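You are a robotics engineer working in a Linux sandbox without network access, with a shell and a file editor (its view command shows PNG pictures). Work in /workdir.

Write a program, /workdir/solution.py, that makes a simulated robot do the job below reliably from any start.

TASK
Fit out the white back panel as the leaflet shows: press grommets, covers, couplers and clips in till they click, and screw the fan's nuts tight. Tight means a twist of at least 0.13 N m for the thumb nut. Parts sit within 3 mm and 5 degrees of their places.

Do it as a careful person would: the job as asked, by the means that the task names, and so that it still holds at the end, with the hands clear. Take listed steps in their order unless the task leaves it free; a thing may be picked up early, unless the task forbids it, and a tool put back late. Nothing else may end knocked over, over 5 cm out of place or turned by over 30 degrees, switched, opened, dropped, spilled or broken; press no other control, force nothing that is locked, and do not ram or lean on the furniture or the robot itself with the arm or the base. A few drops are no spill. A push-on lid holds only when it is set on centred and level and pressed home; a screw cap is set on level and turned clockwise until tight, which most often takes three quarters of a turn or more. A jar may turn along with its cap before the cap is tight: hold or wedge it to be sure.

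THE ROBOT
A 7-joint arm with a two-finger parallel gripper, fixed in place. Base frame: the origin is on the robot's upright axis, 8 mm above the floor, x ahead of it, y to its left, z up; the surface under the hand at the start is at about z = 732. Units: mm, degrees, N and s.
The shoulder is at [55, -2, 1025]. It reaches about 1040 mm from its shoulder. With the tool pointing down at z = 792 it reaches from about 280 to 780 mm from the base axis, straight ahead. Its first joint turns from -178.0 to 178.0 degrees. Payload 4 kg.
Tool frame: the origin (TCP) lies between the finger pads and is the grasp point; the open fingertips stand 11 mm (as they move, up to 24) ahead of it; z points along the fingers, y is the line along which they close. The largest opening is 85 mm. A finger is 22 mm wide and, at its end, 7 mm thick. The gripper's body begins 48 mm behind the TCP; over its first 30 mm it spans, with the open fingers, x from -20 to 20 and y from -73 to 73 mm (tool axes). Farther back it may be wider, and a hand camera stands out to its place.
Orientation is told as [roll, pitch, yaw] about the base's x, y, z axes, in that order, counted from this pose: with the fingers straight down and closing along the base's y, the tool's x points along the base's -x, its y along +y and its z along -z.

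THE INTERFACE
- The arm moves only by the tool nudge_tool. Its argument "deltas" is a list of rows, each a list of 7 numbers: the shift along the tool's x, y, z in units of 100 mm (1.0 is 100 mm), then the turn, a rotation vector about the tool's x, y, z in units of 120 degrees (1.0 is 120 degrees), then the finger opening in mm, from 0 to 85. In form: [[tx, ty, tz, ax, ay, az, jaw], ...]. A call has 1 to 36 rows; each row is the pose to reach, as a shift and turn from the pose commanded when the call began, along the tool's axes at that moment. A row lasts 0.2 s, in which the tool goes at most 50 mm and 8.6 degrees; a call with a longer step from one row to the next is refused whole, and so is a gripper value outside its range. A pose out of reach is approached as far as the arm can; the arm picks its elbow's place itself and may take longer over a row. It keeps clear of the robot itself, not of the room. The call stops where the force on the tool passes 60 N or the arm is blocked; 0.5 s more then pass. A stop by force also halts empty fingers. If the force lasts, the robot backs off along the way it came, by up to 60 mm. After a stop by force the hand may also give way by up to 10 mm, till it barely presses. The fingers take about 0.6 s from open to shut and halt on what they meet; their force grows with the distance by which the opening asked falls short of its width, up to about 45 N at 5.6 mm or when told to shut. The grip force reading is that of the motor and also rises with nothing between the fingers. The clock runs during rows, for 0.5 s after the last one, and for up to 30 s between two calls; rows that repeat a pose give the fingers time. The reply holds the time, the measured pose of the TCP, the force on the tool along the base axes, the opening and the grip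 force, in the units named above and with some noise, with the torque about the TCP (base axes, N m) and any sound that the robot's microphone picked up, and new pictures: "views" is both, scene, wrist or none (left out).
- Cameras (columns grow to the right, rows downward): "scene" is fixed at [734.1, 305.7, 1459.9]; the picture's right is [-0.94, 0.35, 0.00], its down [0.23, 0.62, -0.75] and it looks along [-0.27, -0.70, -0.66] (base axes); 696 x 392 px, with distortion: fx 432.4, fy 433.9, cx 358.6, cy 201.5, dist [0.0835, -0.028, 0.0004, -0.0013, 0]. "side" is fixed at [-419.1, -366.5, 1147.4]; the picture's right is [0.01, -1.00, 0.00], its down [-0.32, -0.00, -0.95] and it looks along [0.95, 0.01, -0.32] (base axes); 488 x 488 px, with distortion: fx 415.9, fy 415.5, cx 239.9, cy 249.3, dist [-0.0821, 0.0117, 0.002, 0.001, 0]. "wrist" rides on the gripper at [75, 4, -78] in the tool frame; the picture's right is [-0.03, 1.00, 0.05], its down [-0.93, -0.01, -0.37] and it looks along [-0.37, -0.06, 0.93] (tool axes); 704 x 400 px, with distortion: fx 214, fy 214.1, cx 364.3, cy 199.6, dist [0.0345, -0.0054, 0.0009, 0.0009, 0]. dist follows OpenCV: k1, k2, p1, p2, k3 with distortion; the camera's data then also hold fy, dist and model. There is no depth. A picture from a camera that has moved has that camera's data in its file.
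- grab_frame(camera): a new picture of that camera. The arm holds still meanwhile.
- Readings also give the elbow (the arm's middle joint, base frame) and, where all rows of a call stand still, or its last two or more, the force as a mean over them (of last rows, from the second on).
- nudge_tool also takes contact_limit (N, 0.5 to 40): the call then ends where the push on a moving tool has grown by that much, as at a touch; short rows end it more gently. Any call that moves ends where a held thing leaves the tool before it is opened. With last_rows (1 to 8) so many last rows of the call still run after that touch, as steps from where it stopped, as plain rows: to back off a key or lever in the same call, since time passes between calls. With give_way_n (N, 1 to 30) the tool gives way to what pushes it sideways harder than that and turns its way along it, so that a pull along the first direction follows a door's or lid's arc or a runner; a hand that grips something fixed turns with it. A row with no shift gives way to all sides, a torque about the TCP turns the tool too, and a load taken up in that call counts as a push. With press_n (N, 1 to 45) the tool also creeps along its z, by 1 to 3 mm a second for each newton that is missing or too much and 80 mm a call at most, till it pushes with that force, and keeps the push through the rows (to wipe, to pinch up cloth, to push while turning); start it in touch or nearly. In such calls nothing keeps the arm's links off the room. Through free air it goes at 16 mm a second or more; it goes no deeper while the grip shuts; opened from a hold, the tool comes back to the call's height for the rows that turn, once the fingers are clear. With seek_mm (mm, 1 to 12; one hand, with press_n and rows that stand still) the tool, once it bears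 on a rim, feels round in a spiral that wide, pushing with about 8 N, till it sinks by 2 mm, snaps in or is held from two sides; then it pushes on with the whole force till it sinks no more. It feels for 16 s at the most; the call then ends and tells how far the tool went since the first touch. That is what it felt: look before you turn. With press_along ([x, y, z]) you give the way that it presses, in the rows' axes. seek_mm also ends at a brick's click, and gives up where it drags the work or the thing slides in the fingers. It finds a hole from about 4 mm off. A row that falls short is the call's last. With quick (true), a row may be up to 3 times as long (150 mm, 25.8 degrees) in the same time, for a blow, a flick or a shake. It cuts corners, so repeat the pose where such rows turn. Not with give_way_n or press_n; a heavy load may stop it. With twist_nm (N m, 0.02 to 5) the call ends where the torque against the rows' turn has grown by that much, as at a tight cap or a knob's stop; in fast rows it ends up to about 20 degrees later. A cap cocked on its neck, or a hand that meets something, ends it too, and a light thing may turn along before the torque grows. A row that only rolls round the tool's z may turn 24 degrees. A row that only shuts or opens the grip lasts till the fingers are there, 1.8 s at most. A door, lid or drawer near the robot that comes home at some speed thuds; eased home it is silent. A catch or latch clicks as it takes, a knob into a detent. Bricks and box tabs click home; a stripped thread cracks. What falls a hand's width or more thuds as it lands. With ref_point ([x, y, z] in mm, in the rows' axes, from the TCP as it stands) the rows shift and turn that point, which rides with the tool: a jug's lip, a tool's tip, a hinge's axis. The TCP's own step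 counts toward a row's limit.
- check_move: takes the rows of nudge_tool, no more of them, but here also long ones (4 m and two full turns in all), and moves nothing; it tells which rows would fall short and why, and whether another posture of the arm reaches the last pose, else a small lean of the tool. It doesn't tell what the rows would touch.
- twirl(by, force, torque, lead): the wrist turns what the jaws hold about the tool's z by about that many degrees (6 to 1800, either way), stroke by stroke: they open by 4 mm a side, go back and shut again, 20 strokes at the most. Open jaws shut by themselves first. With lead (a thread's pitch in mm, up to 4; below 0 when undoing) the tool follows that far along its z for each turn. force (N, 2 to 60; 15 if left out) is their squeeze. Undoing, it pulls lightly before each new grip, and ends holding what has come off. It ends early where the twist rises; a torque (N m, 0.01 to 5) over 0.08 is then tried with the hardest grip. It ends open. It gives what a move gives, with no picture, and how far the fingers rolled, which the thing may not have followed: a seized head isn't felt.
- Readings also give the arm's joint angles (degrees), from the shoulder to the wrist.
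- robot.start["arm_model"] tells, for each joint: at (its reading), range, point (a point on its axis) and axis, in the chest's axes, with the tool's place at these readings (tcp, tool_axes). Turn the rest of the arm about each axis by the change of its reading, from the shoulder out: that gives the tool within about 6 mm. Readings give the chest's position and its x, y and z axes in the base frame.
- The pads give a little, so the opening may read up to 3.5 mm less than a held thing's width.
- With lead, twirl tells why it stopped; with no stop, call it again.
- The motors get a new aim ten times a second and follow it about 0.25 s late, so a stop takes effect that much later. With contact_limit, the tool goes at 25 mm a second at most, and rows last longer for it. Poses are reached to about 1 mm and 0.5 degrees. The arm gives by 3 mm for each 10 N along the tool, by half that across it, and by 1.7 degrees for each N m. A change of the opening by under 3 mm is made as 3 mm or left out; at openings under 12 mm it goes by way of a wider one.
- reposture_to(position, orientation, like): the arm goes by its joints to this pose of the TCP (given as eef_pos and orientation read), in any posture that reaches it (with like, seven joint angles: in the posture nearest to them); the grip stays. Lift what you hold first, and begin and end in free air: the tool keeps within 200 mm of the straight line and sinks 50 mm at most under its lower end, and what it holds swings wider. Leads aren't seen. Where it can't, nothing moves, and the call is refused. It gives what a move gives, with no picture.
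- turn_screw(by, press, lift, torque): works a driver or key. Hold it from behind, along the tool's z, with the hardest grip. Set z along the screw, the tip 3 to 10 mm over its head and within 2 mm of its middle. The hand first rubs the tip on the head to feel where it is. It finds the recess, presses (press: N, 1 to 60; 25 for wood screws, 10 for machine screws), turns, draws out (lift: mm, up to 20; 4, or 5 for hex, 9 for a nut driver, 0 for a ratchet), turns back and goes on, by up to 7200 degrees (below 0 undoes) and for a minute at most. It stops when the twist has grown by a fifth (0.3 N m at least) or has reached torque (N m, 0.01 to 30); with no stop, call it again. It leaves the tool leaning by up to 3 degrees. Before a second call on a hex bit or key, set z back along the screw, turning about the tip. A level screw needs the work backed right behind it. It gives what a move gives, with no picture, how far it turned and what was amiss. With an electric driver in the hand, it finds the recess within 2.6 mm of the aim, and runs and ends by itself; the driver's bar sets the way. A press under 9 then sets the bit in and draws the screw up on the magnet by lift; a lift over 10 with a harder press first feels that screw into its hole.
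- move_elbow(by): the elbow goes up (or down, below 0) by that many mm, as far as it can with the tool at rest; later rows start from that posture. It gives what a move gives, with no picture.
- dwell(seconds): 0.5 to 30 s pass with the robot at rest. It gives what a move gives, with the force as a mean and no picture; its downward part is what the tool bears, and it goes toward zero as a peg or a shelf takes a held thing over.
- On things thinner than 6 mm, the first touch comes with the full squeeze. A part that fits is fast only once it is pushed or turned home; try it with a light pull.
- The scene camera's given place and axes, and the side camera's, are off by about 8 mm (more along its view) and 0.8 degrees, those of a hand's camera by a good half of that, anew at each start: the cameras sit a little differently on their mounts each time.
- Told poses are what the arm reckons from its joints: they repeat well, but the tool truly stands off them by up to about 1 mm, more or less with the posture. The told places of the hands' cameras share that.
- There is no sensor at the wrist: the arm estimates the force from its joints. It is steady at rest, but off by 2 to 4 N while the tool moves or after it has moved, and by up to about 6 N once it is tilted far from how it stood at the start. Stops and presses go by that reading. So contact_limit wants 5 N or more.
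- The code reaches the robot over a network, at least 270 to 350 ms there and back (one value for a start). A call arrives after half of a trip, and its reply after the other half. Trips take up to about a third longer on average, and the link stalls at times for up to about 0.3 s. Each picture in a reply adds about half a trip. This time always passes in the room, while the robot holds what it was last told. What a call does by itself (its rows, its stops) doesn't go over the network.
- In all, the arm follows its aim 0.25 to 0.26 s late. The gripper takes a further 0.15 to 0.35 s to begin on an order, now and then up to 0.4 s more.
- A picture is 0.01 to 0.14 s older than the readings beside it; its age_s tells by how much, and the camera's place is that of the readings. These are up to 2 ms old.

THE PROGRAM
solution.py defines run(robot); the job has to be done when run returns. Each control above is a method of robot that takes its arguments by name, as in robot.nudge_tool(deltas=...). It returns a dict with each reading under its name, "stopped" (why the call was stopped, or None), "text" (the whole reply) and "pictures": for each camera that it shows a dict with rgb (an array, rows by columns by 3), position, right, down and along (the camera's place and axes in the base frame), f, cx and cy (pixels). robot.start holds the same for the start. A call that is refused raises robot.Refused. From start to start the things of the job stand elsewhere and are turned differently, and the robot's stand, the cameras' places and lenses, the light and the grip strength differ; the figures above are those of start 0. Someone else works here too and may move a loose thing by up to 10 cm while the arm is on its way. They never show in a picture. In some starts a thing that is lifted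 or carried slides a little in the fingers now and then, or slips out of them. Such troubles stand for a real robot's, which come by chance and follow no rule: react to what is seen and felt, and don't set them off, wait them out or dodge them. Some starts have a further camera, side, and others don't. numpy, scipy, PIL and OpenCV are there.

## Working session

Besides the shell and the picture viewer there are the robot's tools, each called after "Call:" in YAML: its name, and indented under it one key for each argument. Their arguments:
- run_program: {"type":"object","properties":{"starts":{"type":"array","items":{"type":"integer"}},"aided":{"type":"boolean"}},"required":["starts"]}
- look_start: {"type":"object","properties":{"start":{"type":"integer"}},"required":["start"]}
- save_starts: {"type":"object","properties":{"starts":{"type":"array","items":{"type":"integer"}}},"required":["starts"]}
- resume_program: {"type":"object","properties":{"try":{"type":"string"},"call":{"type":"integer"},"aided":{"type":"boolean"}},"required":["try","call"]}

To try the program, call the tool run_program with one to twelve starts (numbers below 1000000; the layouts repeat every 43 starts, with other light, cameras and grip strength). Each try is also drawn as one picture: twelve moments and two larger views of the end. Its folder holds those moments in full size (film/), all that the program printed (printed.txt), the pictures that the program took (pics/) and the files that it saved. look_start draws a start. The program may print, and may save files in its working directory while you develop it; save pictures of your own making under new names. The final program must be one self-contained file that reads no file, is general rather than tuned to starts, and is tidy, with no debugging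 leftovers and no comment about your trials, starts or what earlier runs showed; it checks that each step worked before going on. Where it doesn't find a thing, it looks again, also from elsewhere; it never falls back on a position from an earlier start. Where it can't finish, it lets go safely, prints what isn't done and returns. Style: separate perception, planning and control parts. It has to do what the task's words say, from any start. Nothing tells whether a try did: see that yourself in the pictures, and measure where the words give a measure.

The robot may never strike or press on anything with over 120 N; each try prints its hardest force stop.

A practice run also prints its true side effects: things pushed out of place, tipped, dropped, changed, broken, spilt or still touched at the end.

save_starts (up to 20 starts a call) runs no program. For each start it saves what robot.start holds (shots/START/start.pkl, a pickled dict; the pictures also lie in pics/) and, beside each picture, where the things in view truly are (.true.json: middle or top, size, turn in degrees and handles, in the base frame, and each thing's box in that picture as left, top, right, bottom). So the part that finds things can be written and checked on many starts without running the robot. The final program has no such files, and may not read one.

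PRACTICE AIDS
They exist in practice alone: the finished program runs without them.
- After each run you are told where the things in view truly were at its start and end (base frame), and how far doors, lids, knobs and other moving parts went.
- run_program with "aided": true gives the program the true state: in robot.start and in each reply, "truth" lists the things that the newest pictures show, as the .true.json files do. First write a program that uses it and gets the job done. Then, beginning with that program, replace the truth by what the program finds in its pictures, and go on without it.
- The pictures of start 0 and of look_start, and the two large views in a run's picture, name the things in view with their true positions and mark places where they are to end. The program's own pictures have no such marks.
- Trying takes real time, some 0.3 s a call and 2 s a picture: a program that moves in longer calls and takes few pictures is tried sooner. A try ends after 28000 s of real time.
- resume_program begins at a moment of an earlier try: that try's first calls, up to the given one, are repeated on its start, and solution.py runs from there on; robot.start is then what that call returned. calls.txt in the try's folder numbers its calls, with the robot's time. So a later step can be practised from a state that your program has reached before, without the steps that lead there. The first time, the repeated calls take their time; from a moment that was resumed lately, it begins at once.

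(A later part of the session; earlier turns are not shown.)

```bash
cd /workdir; ls; python3 -c "
from PIL import Image
im=Image.open('shots/0/pics/000_scene.png').crop((70,60,450,390));im.resize((1520,1320),Image.LANCZOS).save('dev/a.png')
ims=[Image.open(f'shots/{s}/pics/000_scene.png') for s in (1,2,6,7,9,27)]
W=Image.new('RGB',(696*2,392*3))
for i,m in enumerate(ims): W.paste(m.resize((696,392)),(696*(i%2),392*(i//2)))
W.save('dev/b.png')
"
python3 - <<'E'
import pickle,os
os.chdir('/workdir')
for s in range(0,46,3):
    d=pickle.load(open(f'shots/{s}/start.pkl','rb'))
    print(s,[(c,p['rgb'].shape[:2],round(p['f']),p['position'].round().tolist()) for c,p in d['pictures'].items()])
E
```

```text
dev
pics
shots
start0
0 [('scene', (392, 696), 432, [734.0, 306.0, 1460.0]), ('wrist', (400, 704), 214, [164.0, -389.0, 1122.0]), ('side', (488, 488), 416, [-419.0, -366.0, 1147.0])]
3 [('scene', (392, 696), 415, [322.0, 312.0, 1553.0]), ('wrist', (400, 704), 212, [207.0, -347.0, 1150.0]), ('side', (488, 488), 587, [-594.0, -652.0, 1371.0])]
6 [('scene', (392, 696), 445, [-351.0, -315.0, 1509.0]), ('wrist', (400, 704), 245, [360.0, -131.0, 1123.0]), ('side', (488, 488), 631, [871.0, 717.0, 1162.0])]
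9 [('scene', (392, 696), 460, [-400.0, -798.0, 1359.0]), ('wrist', (400, 704), 178, [-174.0, -446.0, 1080.0]), ('side', (488, 488), 631, [725.0, 666.0, 1321.0])]
12 [('scene', (392, 696), 424, [-280.0, -472.0, 1545.0]), ('wrist', (400, 704), 212, [425.0, -192.0, 1074.0]), ('side', (488, 488), 624, [-744.0, -894.0, 1173.0])]
15 [('scene', (392, 696), 531, [-336.0, -246.0, 1372.0]), ('wrist', (400, 704), 233, [417.0, -232.0, 1079.0]), ('side', (488, 488), 615, [-778.0, -622.0, 1146.0])]
18 [('scene', (392, 696), 463, [-289.0, -648.0, 1403.0]), ('wrist', (400, 704), 236, [349.0, -137.0, 1159.0]), ('side', (488, 488), 643, [656.0, 807.0, 1121.0])]
21 [('scene', (392, 696), 531, [-372.0, -648.0, 1744.0]), ('wrist', (400, 704), 218, [325.0, -208.0, 1172.0]), ('side', (488, 488), 497, [635.0, 465.0, 1277.0])]
24 [('scene', (392, 696), 404, [-100.0, -831.0, 1365.0]), ('wrist', (400, 704), 235, [361.0, -120.0, 1160.0]), ('side', (488, 488), 637, [-752.0, -1247.0, 1493.0])]
27 [('scene', (392, 696), 448, [465.0, 465.0, 1454.0]), ('wrist', (400, 704), 232, [173.0, -391.0, 1096.0]), ('side', (488, 488), 612, [640.0, 965.0, 1169.0])]
30 [('scene', (392, 696), 426, [-358.0, -717.0, 1372.0]), ('wrist', (400, 704), 227, [-127.0, -460.0, 1074.0]), ('side', (488, 488), 537, [821.0, 248.0, 1058.0])]
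33 [('scene', (392, 696), 491, [-326.0, -176.0, 1543.0]), ('wrist', (400, 704), 234, [373.0, -150.0, 1109.0]), ('side', (488, 488), 618, [-1158.0, -8.0, 1594.0])]
36 [('scene', (392, 696), 531, [-452.0, -279.0, 1396.0]), ('wrist', (400, 704), 241, [227.0, -344.0, 1093.0]), ('side', (488, 488), 514, [768.0, 342.0, 1179.0])]
39 [('scene', (392, 696), 437, [-170.0, -513.0, 1641.0]), ('wrist', (400, 704), 216, [425.0, -206.0, 1118.0]), ('side', (488, 488), 618, [-864.0, -460.0, 1192.0])]
42 [('scene', (392, 696), 449, [900.0, 169.0, 1478.0]), ('wrist', (400, 704), 223, [158.0, -361.0, 1135.0]), ('side', (488, 488), 496, [-405.0, -216.0, 1301.0])]
45 [('scene', (392, 696), 412, [333.0, 191.0, 1584.0]), ('wrist', (400, 704), 194, [90.0, -340.0, 1184.0]), ('side', (488, 488), 489, [744.0, 377.0, 1149.0])]
```

View /workdir/dev/a.png

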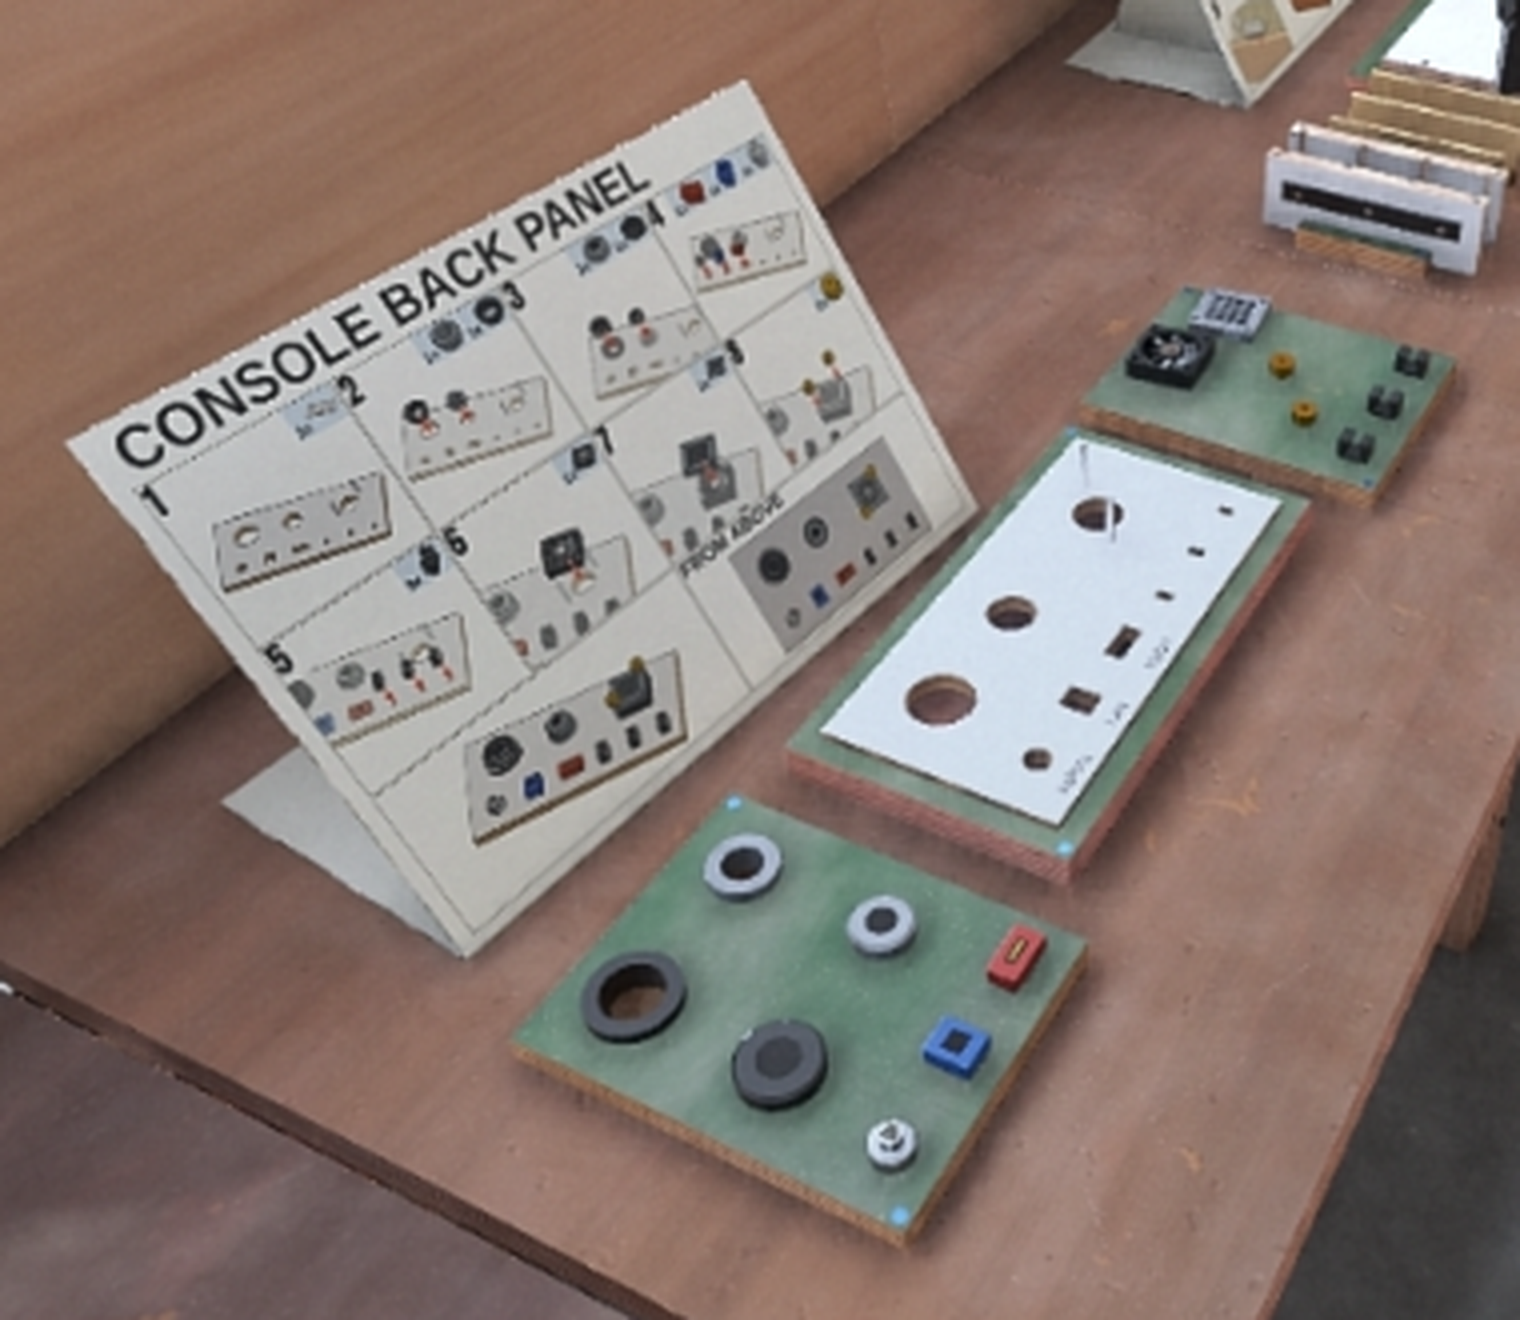

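View /workdir/dev/b.png

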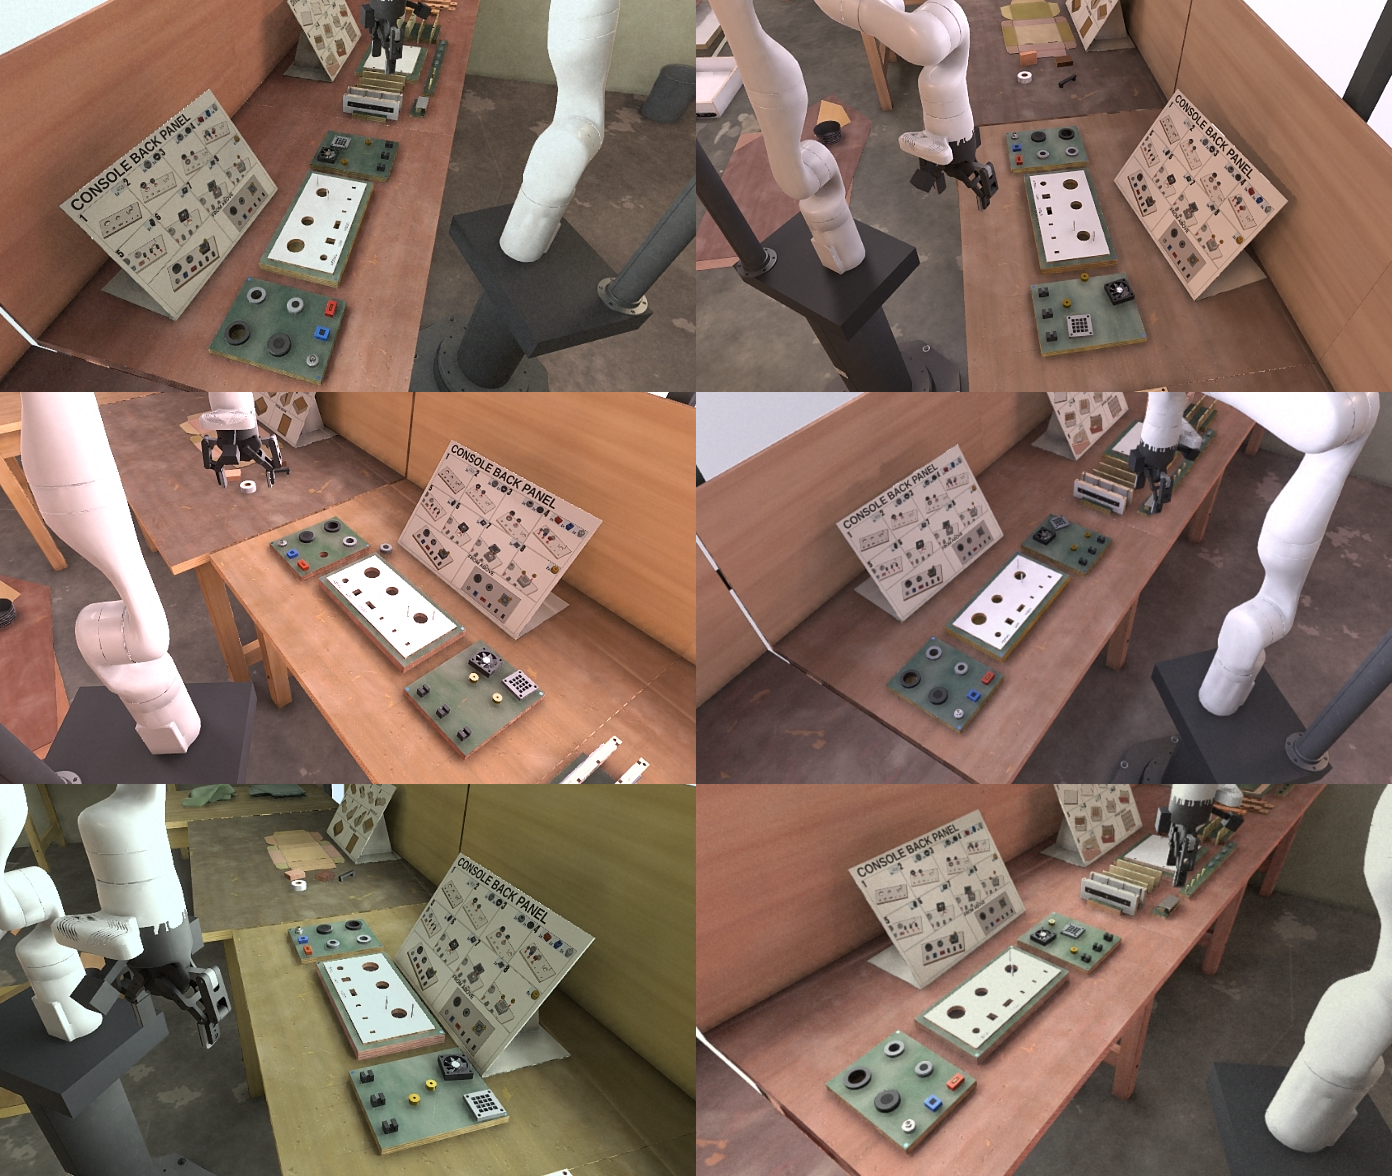

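```bash
cd /workdir; cat > solution.py <<'E'
import numpy as np, pickle
from scipy.spatial.transform import Rotation as Ro
R0=np.diag([-1.,1,-1])
def rot(o): return Ro.from_euler('xyz',o,degrees=True).as_matrix()@R0
class A:
    def __init__(s,r):
        s.r=r; s.p=np.array(r.start['eef_pos'],float); s.R=rot(r.start['orientation']); s.jaw=85
    def go(s,p,R,views='none',step=40,**k):
        p=np.array(p,float)
        d=s.R.T@(p-s.p); w=Ro.from_matrix(s.R.T@R).as_rotvec(degrees=True)
        n=int(max(1,np.ceil(np.linalg.norm(d)/step),np.ceil(np.linalg.norm(w)/8)))
        rows=[list(d*i/n/100)+list(w*i/n/120)+[s.jaw] for i in range(1,n+1)]
        rows+= [rows[-1]]*2
        o=s.r.nudge_tool(deltas=rows,views=views,**k)
        s.p=p;s.R=R
        print(np.round(p,1),o['eef_pos'],o['orientation'],o['stopped'],o['joint angles'],o['wrist_force'])
        return o
def run(robot):
    a=A(robot)
    T=robot.start['truth']
    print(T)
    P=[t for t in T if t['name']=='back panel'][0]
    yaw=P['yaw']; c=np.array(P['centre'][:2]+[P['foot_top_z'][0]],float)
    Rp=Ro.from_euler('z',yaw,degrees=True).as_matrix()
    W=lambda x,y,z:c+Rp@np.array([x,y,z])
    R=rot([0,0,yaw+90])
    out=[]
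    def shot(p,R):
        o=a.go(p,R,views='wrist'); out.append({k:v for k,v in o.items()})
    shot(W(0,0,200),R)
    print(out[-1]['text']); print(out[-1].keys())
    shot(W(0,20,100),R)
    for x,y in [(-100,0),(-285,-40),(-285,30),(-100,20),(90,0),(285,-40),(285,40)]:
        shot(W(x,y,70),R)
    shot(W(285,0,200),R)
    Rl=Ro.from_rotvec(Rp[:,0]*35,degrees=True).as_matrix()@R
    for x,z in [(0,170),(-110,170),(-110,230),(0,230),(100,230),(100,170)]:
        shot(W(x,90,z),Rl)
    pickle.dump(out,open('out.pkl','wb'))
E
```

```text
(no output)
```

Call:
run_program:
  starts: [4]
  aided: true

```text
start 4: the program ran to its end; ended at 36 s after 16 calls; force stops 0; side effects: none; picture: runs/004_start4/film.png
truly, at the start (base frame, mm): cooling fan middle [277.0, -597.0, 761.0], turned -142.0 degrees; fan guard middle [219.0, -680.0, 758.0], turned -136.0 degrees; large grommet middle [720.0, -234.0, 752.0], turned -139.0 degrees; small grommet middle [655.0, -290.0, 752.0], turned -139.0 degrees; large grommet cover middle [665.0, -169.0, 755.0], turned -139.0 degrees; small grommet cover middle [600.0, -226.0, 755.0], turned -139.0 degrees; aerial coupler middle [628.0, -108.0, 756.0], turned -139.0 degrees; network coupler middle [586.0, -144.0, 753.0], turned -139.0 degrees; video coupler middle [544.0, -181.0, 753.0], turned -139.0 degrees; cable clip middle [197.0, -481.0, 756.0], turned -139.0 degrees; cable clip middle [155.0, -517.0, 756.0], turned -139.0 degrees; cable clip middle [114.0, -553.0, 756.0], turned -139.0 degrees; thumb nut middle [191.0, -584.0, 760.0], turned 21.0 degrees; thumb nut middle [164.0, -612.0, 760.0], turned 25.0 degrees; back panel middle [433.0, -403.0, 776.0], turned -139.0 degrees; leaflet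 middle [611.0, -589.0, 870.0], turned -128.0 degrees
truly, at the end (base frame, mm): cooling fan middle [277.0, -597.0, 761.0], turned -142.0 degrees; fan guard middle [219.0, -680.0, 758.0], turned -136.0 degrees; large grommet middle [720.0, -234.0, 752.0], turned -139.0 degrees; small grommet middle [655.0, -290.0, 752.0], turned -139.0 degrees; large grommet cover middle [665.0, -169.0, 755.0], turned -139.0 degrees; small grommet cover middle [600.0, -226.0, 755.0], turned -139.0 degrees; aerial coupler middle [628.0, -108.0, 756.0], turned -139.0 degrees; network coupler middle [586.0, -144.0, 753.0], turned -139.0 degrees; video coupler middle [544.0, -181.0, 753.0], turned -139.0 degrees; cable clip middle [197.0, -481.0, 756.0], turned -139.0 degrees; cable clip middle [155.0, -517.0, 756.0], turned -139.0 degrees; cable clip middle [114.0, -553.0, 756.0], turned -139.0 degrees; thumb nut middle [191.0, -584.0, 760.0], turned 21.0 degrees; thumb nut middle [164.0, -612.0, 760.0], turned 25.0 degrees; back panel middle [433.0, -403.0, 776.0], turned -139.0 degrees; leaflet middle [611.0, -589.0, 870.0], turned -128.0 degrees
37.1, 16.4, 72.1, -10.3, 72.4, -173.9]
elbow: [256.1, -163.2, 1360.1]
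joints allow a turn about the tool's z of: [30.0, -360.0]
chest position: [-0.1, 0.1, 1025.0]
chest axes: [[1.0, 0.0, 0.0], [0.0, 1.0, 0.0], [0.0, 0.0, 1.0]]
dict_keys(['stopped', 'text', 'time_s', 'eef_pos', 'orientation', 'wrist_force', 'mean force', 'torque', 'finger_gap', 'gripper_force', 'joint angles', 'elbow', "joints allow a turn about the tool's z of", 'chest position', 'chest axes', 'truth', 'pictures'])
[ 446.1 -418.1  853. ] [445.7, -418.7, 852.9] [0.0, 0.2, -48.8] None [-35.3, 46.3, 23.2, 75.7, -18.9, 61.8, -167.9] [-0.6, 0.2, 1.4]
[ 508.5 -337.4  823. ] [507.4, -337.6, 822.9] [0.0, 0.2, -48.8] None [-17.4, 50.4, 37.2, 79.9, -32.4, 60.7, -168.2] [-0.7, 0.0, 0.0]
[ 621.8 -185.8  823. ] [621.8, -186.2, 822.5] [0.0, 0.1, -49.0] None [10.2, 64.4, 67.2, 72.6, -58.1, 78.3, -175.3] [-0.9, 0.9, 0.6]
[ 667.8 -238.7  823. ] [665.5, -238.5, 822.6] [0.1, -0.3, -48.5] None [3.1, 80.1, 93.8, 55.3, -84.1, 98.4, -175.6] [0.1, 1.7, 0.5]
[ 521.6 -352.5  823. ] [521.1, -352.7, 823.2] [-0.1, -0.1, -49.0] None [-4.3, 79.4, 95.4, 75.8, -80.9, 97.7, -147.7] [0.8, 0.6, 0.0]
[ 365.1 -462.   823. ] [364.4, -462.7, 823.0] [-0.1, -0.1, -49.0] None [-20.9, 78.3, 95.0, 82.6, -79.0, 96.3, -124.4] [0.4, 1.3, 0.3]
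[ 191.7 -559.8  823. ] [191.4, -560.5, 823.3] [-0.1, -0.1, -49.0] None [-43.2, 77.8, 93.2, 77.1, -78.8, 95.7, -107.7] [-0.6, 0.9, 0.3]
[ 244.2 -620.2  823. ] [243.7, -620.3, 823.5] [-0.1, 0.0, -49.0] None [-48.5, 78.8, 91.0, 56.2, -81.2, 97.0, -123.6] [-1.0, 1.3, 0.6]
[ 217.9 -590.   953. ] [218.0, -590.3, 953.8] [-0.1, -0.1, -49.0] None [-48.5, 64.7, 88.9, 56.3, -68.0, 102.8, -122.0] [-0.4, -0.1, 0.7]
[ 492.  -470.9  923. ] [491.8, -471.2, 923.1] [-0.1, -34.9, -49.1] None [-2.7, 66.3, 93.4, 100.3, -95.8, 69.5, -120.0] [0.7, 2.2, -0.7]
[ 575.1 -398.8  923. ] [574.9, -398.8, 923.2] [-0.1, -34.9, -49.1] None [9.0, 69.0, 95.2, 96.8, -92.2, 66.1, -135.4] [1.3, 2.3, -0.6]
[ 575.1 -398.8  983. ] [574.8, -399.2, 982.9] [-0.1, -34.9, -49.1] None [9.0, 64.4, 99.4, 92.0, -85.7, 70.0, -139.8] [0.7, 1.8, -1.1]
[ 492.  -470.9  983. ] [491.7, -471.2, 983.2] [-0.1, -34.9, -49.2] None [-2.3, 60.8, 96.8, 95.5, -88.3, 71.8, -125.0] [1.2, 2.4, 0.3]
[ 416.6 -536.5  983. ] [416.2, -537.1, 983.4] [-0.1, -34.9, -49.2] None [-15.2, 58.8, 93.5, 94.0, -89.9, 74.8, -114.7] [0.5, 2.8, -1.8]
[ 416.6 -536.5  923. ] [415.9, -536.5, 922.9] [-0.1, -34.9, -49.2] None [-15.7, 63.4, 89.3, 98.9, -96.5, 71.6, -109.0] [0.2, 1.9, -0.8]
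```

```bash
cd /workdir; ls -R runs/004_start4 | head -80; cat runs/004_start4/printed.txt | cut -c1-600 | head -30; cat runs/004_start4/calls.txt | cut -c1-200 | head
```

```text
runs/004_start4:
calls.txt
film
film.png
out.pkl
pics
printed.txt
solution.py

runs/004_start4/film:
00_0s.png
01_6s.png
02_6s.png
03_12s.png
04_12s.png
05_19s.png
06_19s.png
07_26s.png
08_26s.png
09_32s.png
10_32s.png
11_36s.png

runs/004_start4/pics:
000_scene.json
000_scene.png
000_side.json
000_side.png
000_wrist.json
000_wrist.png
001_wrist.json
001_wrist.png
002_wrist.json
002_wrist.png
003_wrist.json
003_wrist.png
005_wrist.json
005_wrist.png
006_wrist.json
006_wrist.png
008_wrist.json
008_wrist.png
009_wrist.json
009_wrist.png
010_wrist.json
010_wrist.png
012_wrist.json
012_wrist.png
013_wrist.json
013_wrist.png
014_wrist.json
014_wrist.png
016_wrist.json
016_wrist.png
017_wrist.json
017_wrist.png
018_wrist.json
018_wrist.png
020_wrist.json
020_wrist.png
021_wrist.json
021_wrist.png
[{'name': 'cooling fan', 'centre': [277.0, -597.0, 761.0], 'size': [50.0, 50.0, 15.0], 'yaw': -142.0, 'tilt': 0, 'foot_top_z': [753.0, 768.0]}, {'name': 'fan guard', 'centre': [219.0, -680.0, 758.0], 'size': [50.0, 50.0, 9.0], 'yaw': -136.0, 'tilt': 0, 'foot_top_z': [753.0, 762.0]}, {'name': 'large grommet', 'centre': [720.0, -234.0, 752.0], 'size': [48.0, 48.0, 19.0], 'yaw': -139.0, 'tilt': 0, 'foot_top_z': [742.0, 761.0]}, {'name': 'small grommet', 'centre': [655.0, -290.0, 752.0], 'size': [38.0, 38.0, 19.0], 'yaw': -139.0, 'tilt': 0, 'foot_top_z': [742.0, 761.0]}, {'name': 'large grommet co
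[ 433. -403.  953.] [432.5, -403.6, 953.1] [0.0, 0.1, -48.9] None [-38.6, 37.1, 16.4, 72.1, -10.3, 72.4, -173.9] [-0.3, 1.3, 1.3]
time_s: 2.5
eef_pos: [432.5, -403.6, 953.1]
orientation: [0.0, 0.1, -48.9]
wrist_force: [-0.3, 1.3, 1.3]
mean force: [-0.65, 1.28, 1.33]
torque: [-0.15, -0.14, 0.06]
finger_gap: 85.2
gripper_force: 0.0
joint angles: [-38.6, 37.1, 16.4, 72.1, -10.3, 72.4, -173.9]
elbow: [256.1, -163.2, 1360.1]
joints allow a turn about the tool's z of: [30.0, -360.0]
chest position: [-0.1, 0.1, 1025.0]
chest axes: [[1.0, 0.0, 0.0], [0.0, 1.0, 0.0], [0.0, 0.0, 1.0]]
dict_keys(['stopped', 'text', 'time_s', 'eef_pos', 'orientation', 'wrist_force', 'mean force', 'torque', 'finger_gap', 'gripper_force', 'joint angles', 'elbow', "joints allow a turn about the tool's z of", 'chest position', 'chest axes', 'truth', 'pictures'])
[ 446.1 -418.1  853. ] [445.7, -418.7, 852.9] [0.0, 0.2, -48.8] None [-35.3, 46.3, 23.2, 75.7, -18.9, 61.8, -167.9] [-0.6, 0.2, 1.4]
[ 508.5 -337.4  823. ] [507.4, -337.6, 822.9] [0.0, 0.2, -48.8] None [-17.4, 50.4, 37.2, 79.9, -32.4, 60.7, -168.2] [-0.7, 0.0, 0.0]
[ 621.8 -185.8  823. ] [621.8, -186.2, 822.5] [0.0, 0.1, -49.0] None [10.2, 64.4, 67.2, 72.6, -58.1, 78.3, -175.3] [-0.9, 0.9, 0.6]
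[ 667.8 -238.7  823. ] [665.5, -238.5, 822.6] [0.1, -0.3, -48.5] None [3.1, 80.1, 93.8, 55.3, -84.1, 98.4, -175.6] [0.1, 1.7, 0.5]
[ 521.6 -352.5  823. ] [521.1, -352.7, 823.2] [-0.1, -0.1, -49.0] None [-4.3, 79.4, 95.4, 75.8, -80.9, 97.7, -147.7] [0.8, 0.6, 0.0]
[ 365.1 -462.   823. ] [364.4, -462.7, 823.0] [-0.1, -0.1, -49.0] None [-20.9, 78.3, 95.0, 82.6, -79.0, 96.3, -124.4] [0.4, 1.3, 0.3]
[ 191.7 -559.8  823. ] [191.4, -560.5, 823.3] [-0.1, -0.1, -49.0] None [-43.2, 77.8, 93.2, 77.1, -78.8, 95.7, -107.7] [-0.6, 0.9, 0.3]
[ 244.2 -620.2  823. ] [243.7, -620.3, 823.5] [-0.1, 0.0, -49.0] None [-48.5, 78.8, 91.0, 56.2, -81.2, 97.0, -123.6] [-1.0, 1.3, 0.6]
[ 217.9 -590.   953. ] [218.0, -590.3, 953.8] [-0.1, -0.1, -49.0] None [-48.5, 64.7, 88.9, 56.3, -68.0, 102.8, -122.0] [-0.4, -0.1, 0.7]
[ 492.  -470.9  923. ] [491.8, -471.2, 923.1] [-0.1, -34.9, -49.1] None [-2.7, 66.3, 93.4, 100.3, -95.8, 69.5, -120.0] [0.7, 2.2, -0.7]
[ 575.1 -398.8  923. ] [574.9, -398.8, 923.2] [-0.1, -34.9, -49.1] None [9.0, 69.0, 95.2, 96.8, -92.2, 66.1, -135.4] [1.3, 2.3, -0.6]
[ 575.1 -398.8  983. ] [574.8, -399.2, 982.9] [-0.1, -34.9, -49.1] None [9.0, 64.4, 99.4, 92.0, -85.7, 70.0, -139.8] [0.7, 1.8, -1.1]
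[ 492.  -470.9  983. ] [491.7, -471.2, 983.2] [-0.1, -34.9, -49.2] None [-2.3, 60.8, 96.8, 95.5, -88.3, 71.8, -125.0] [1.2, 2.4, 0.3]
[ 416.6 -536.5  983. ] [416.2, -537.1, 983.4] [-0.1, -34.9, -49.2] None [-15.2, 58.8, 93.5, 94.0, -89.9, 74.8, -114.7] [0.5, 2.8, -1.8]
1 2.5 s nudge_tool
2 4.5 s nudge_tool
3 6.4 s nudge_tool
4 8.8 s nudge_tool
5 11.7 s nudge_tool
6 14.0 s nudge_tool
7 16.4 s nudge_tool
8 18.8 s nudge_tool
9 20.8 s nudge_tool
10 22.9 s nudge_tool
```

View /workdir/runs/004_start4/film.png

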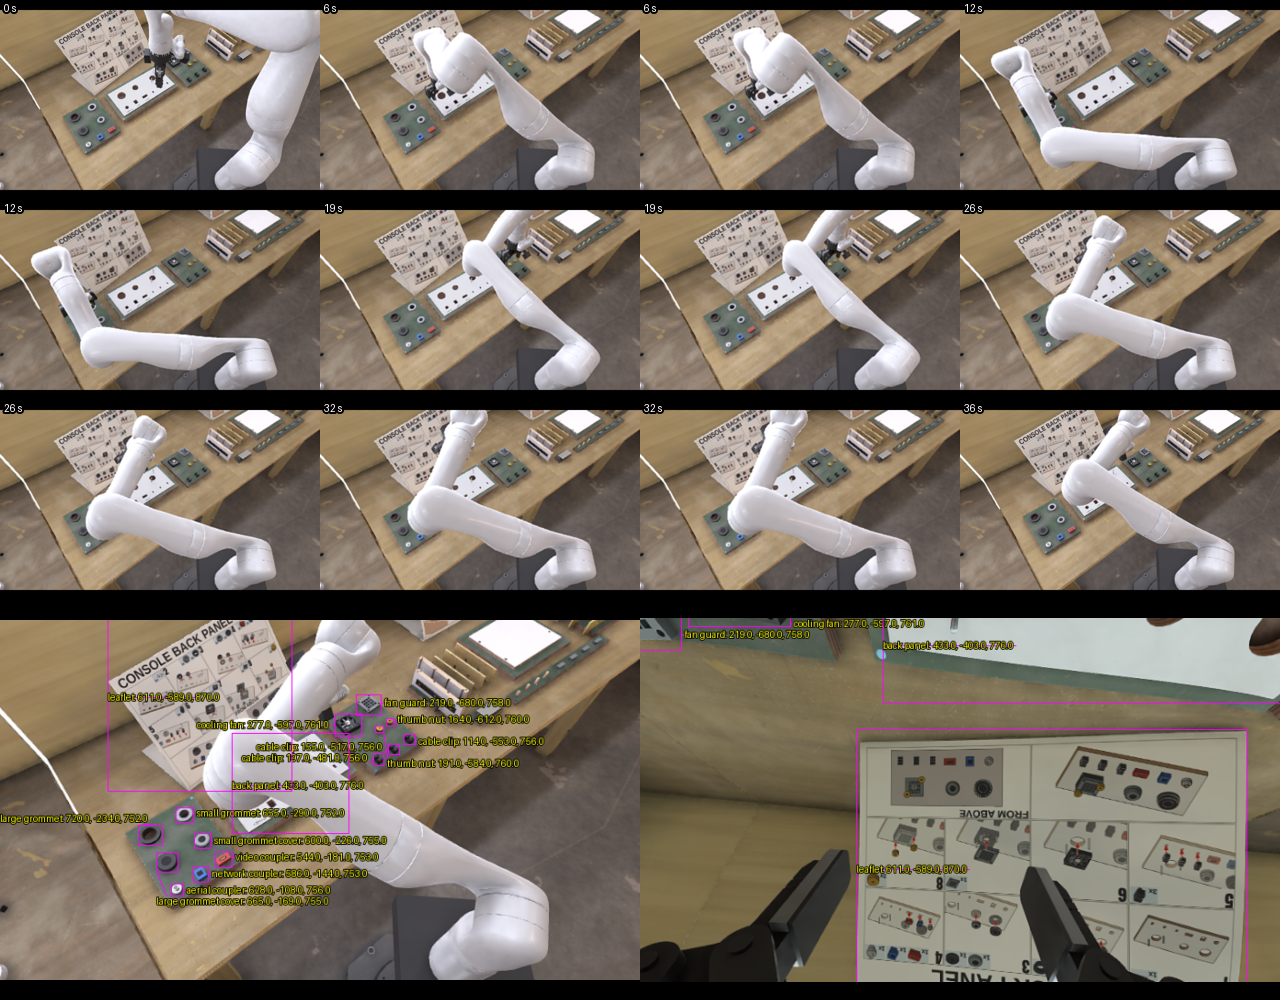

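```bash
cd /workdir; cat > dev/mont.py <<'E'
import sys
from PIL import Image
def mont(ims,cols,out,scale=1):
    w,h=ims[0].size; w=int(w*scale);h=int(h*scale)
    W=Image.new('RGB',(w*cols,h*((len(ims)+cols-1)//cols)))
    for i,m in enumerate(ims): W.paste(m.resize((w,h),Image.LANCZOS),(w*(i%cols),h*(i//cols)))
    W.save(out)
if __name__=='__main__':
    mont([Image.open(f) for f in sys.argv[4:]],int(sys.argv[2]),sys.argv[1],float(sys.argv[3]))
E
python3 - <<'E'
import sys; sys.path.insert(0,'/workdir/dev')
from mont import *
import glob
fs=sorted(glob.glob('/workdir/runs/004_start4/pics/*wrist.png'))
ims=[Image.open(f).rotate(180) for f in fs]
mont(ims[1:9],2,'/workdir/dev/a.png',1.1)
mont([i.crop((100,0,600,330)) for i in ims[11:17]],2,'/workdir/dev/b.png',1.9)
E
```

```text
(no output)
```

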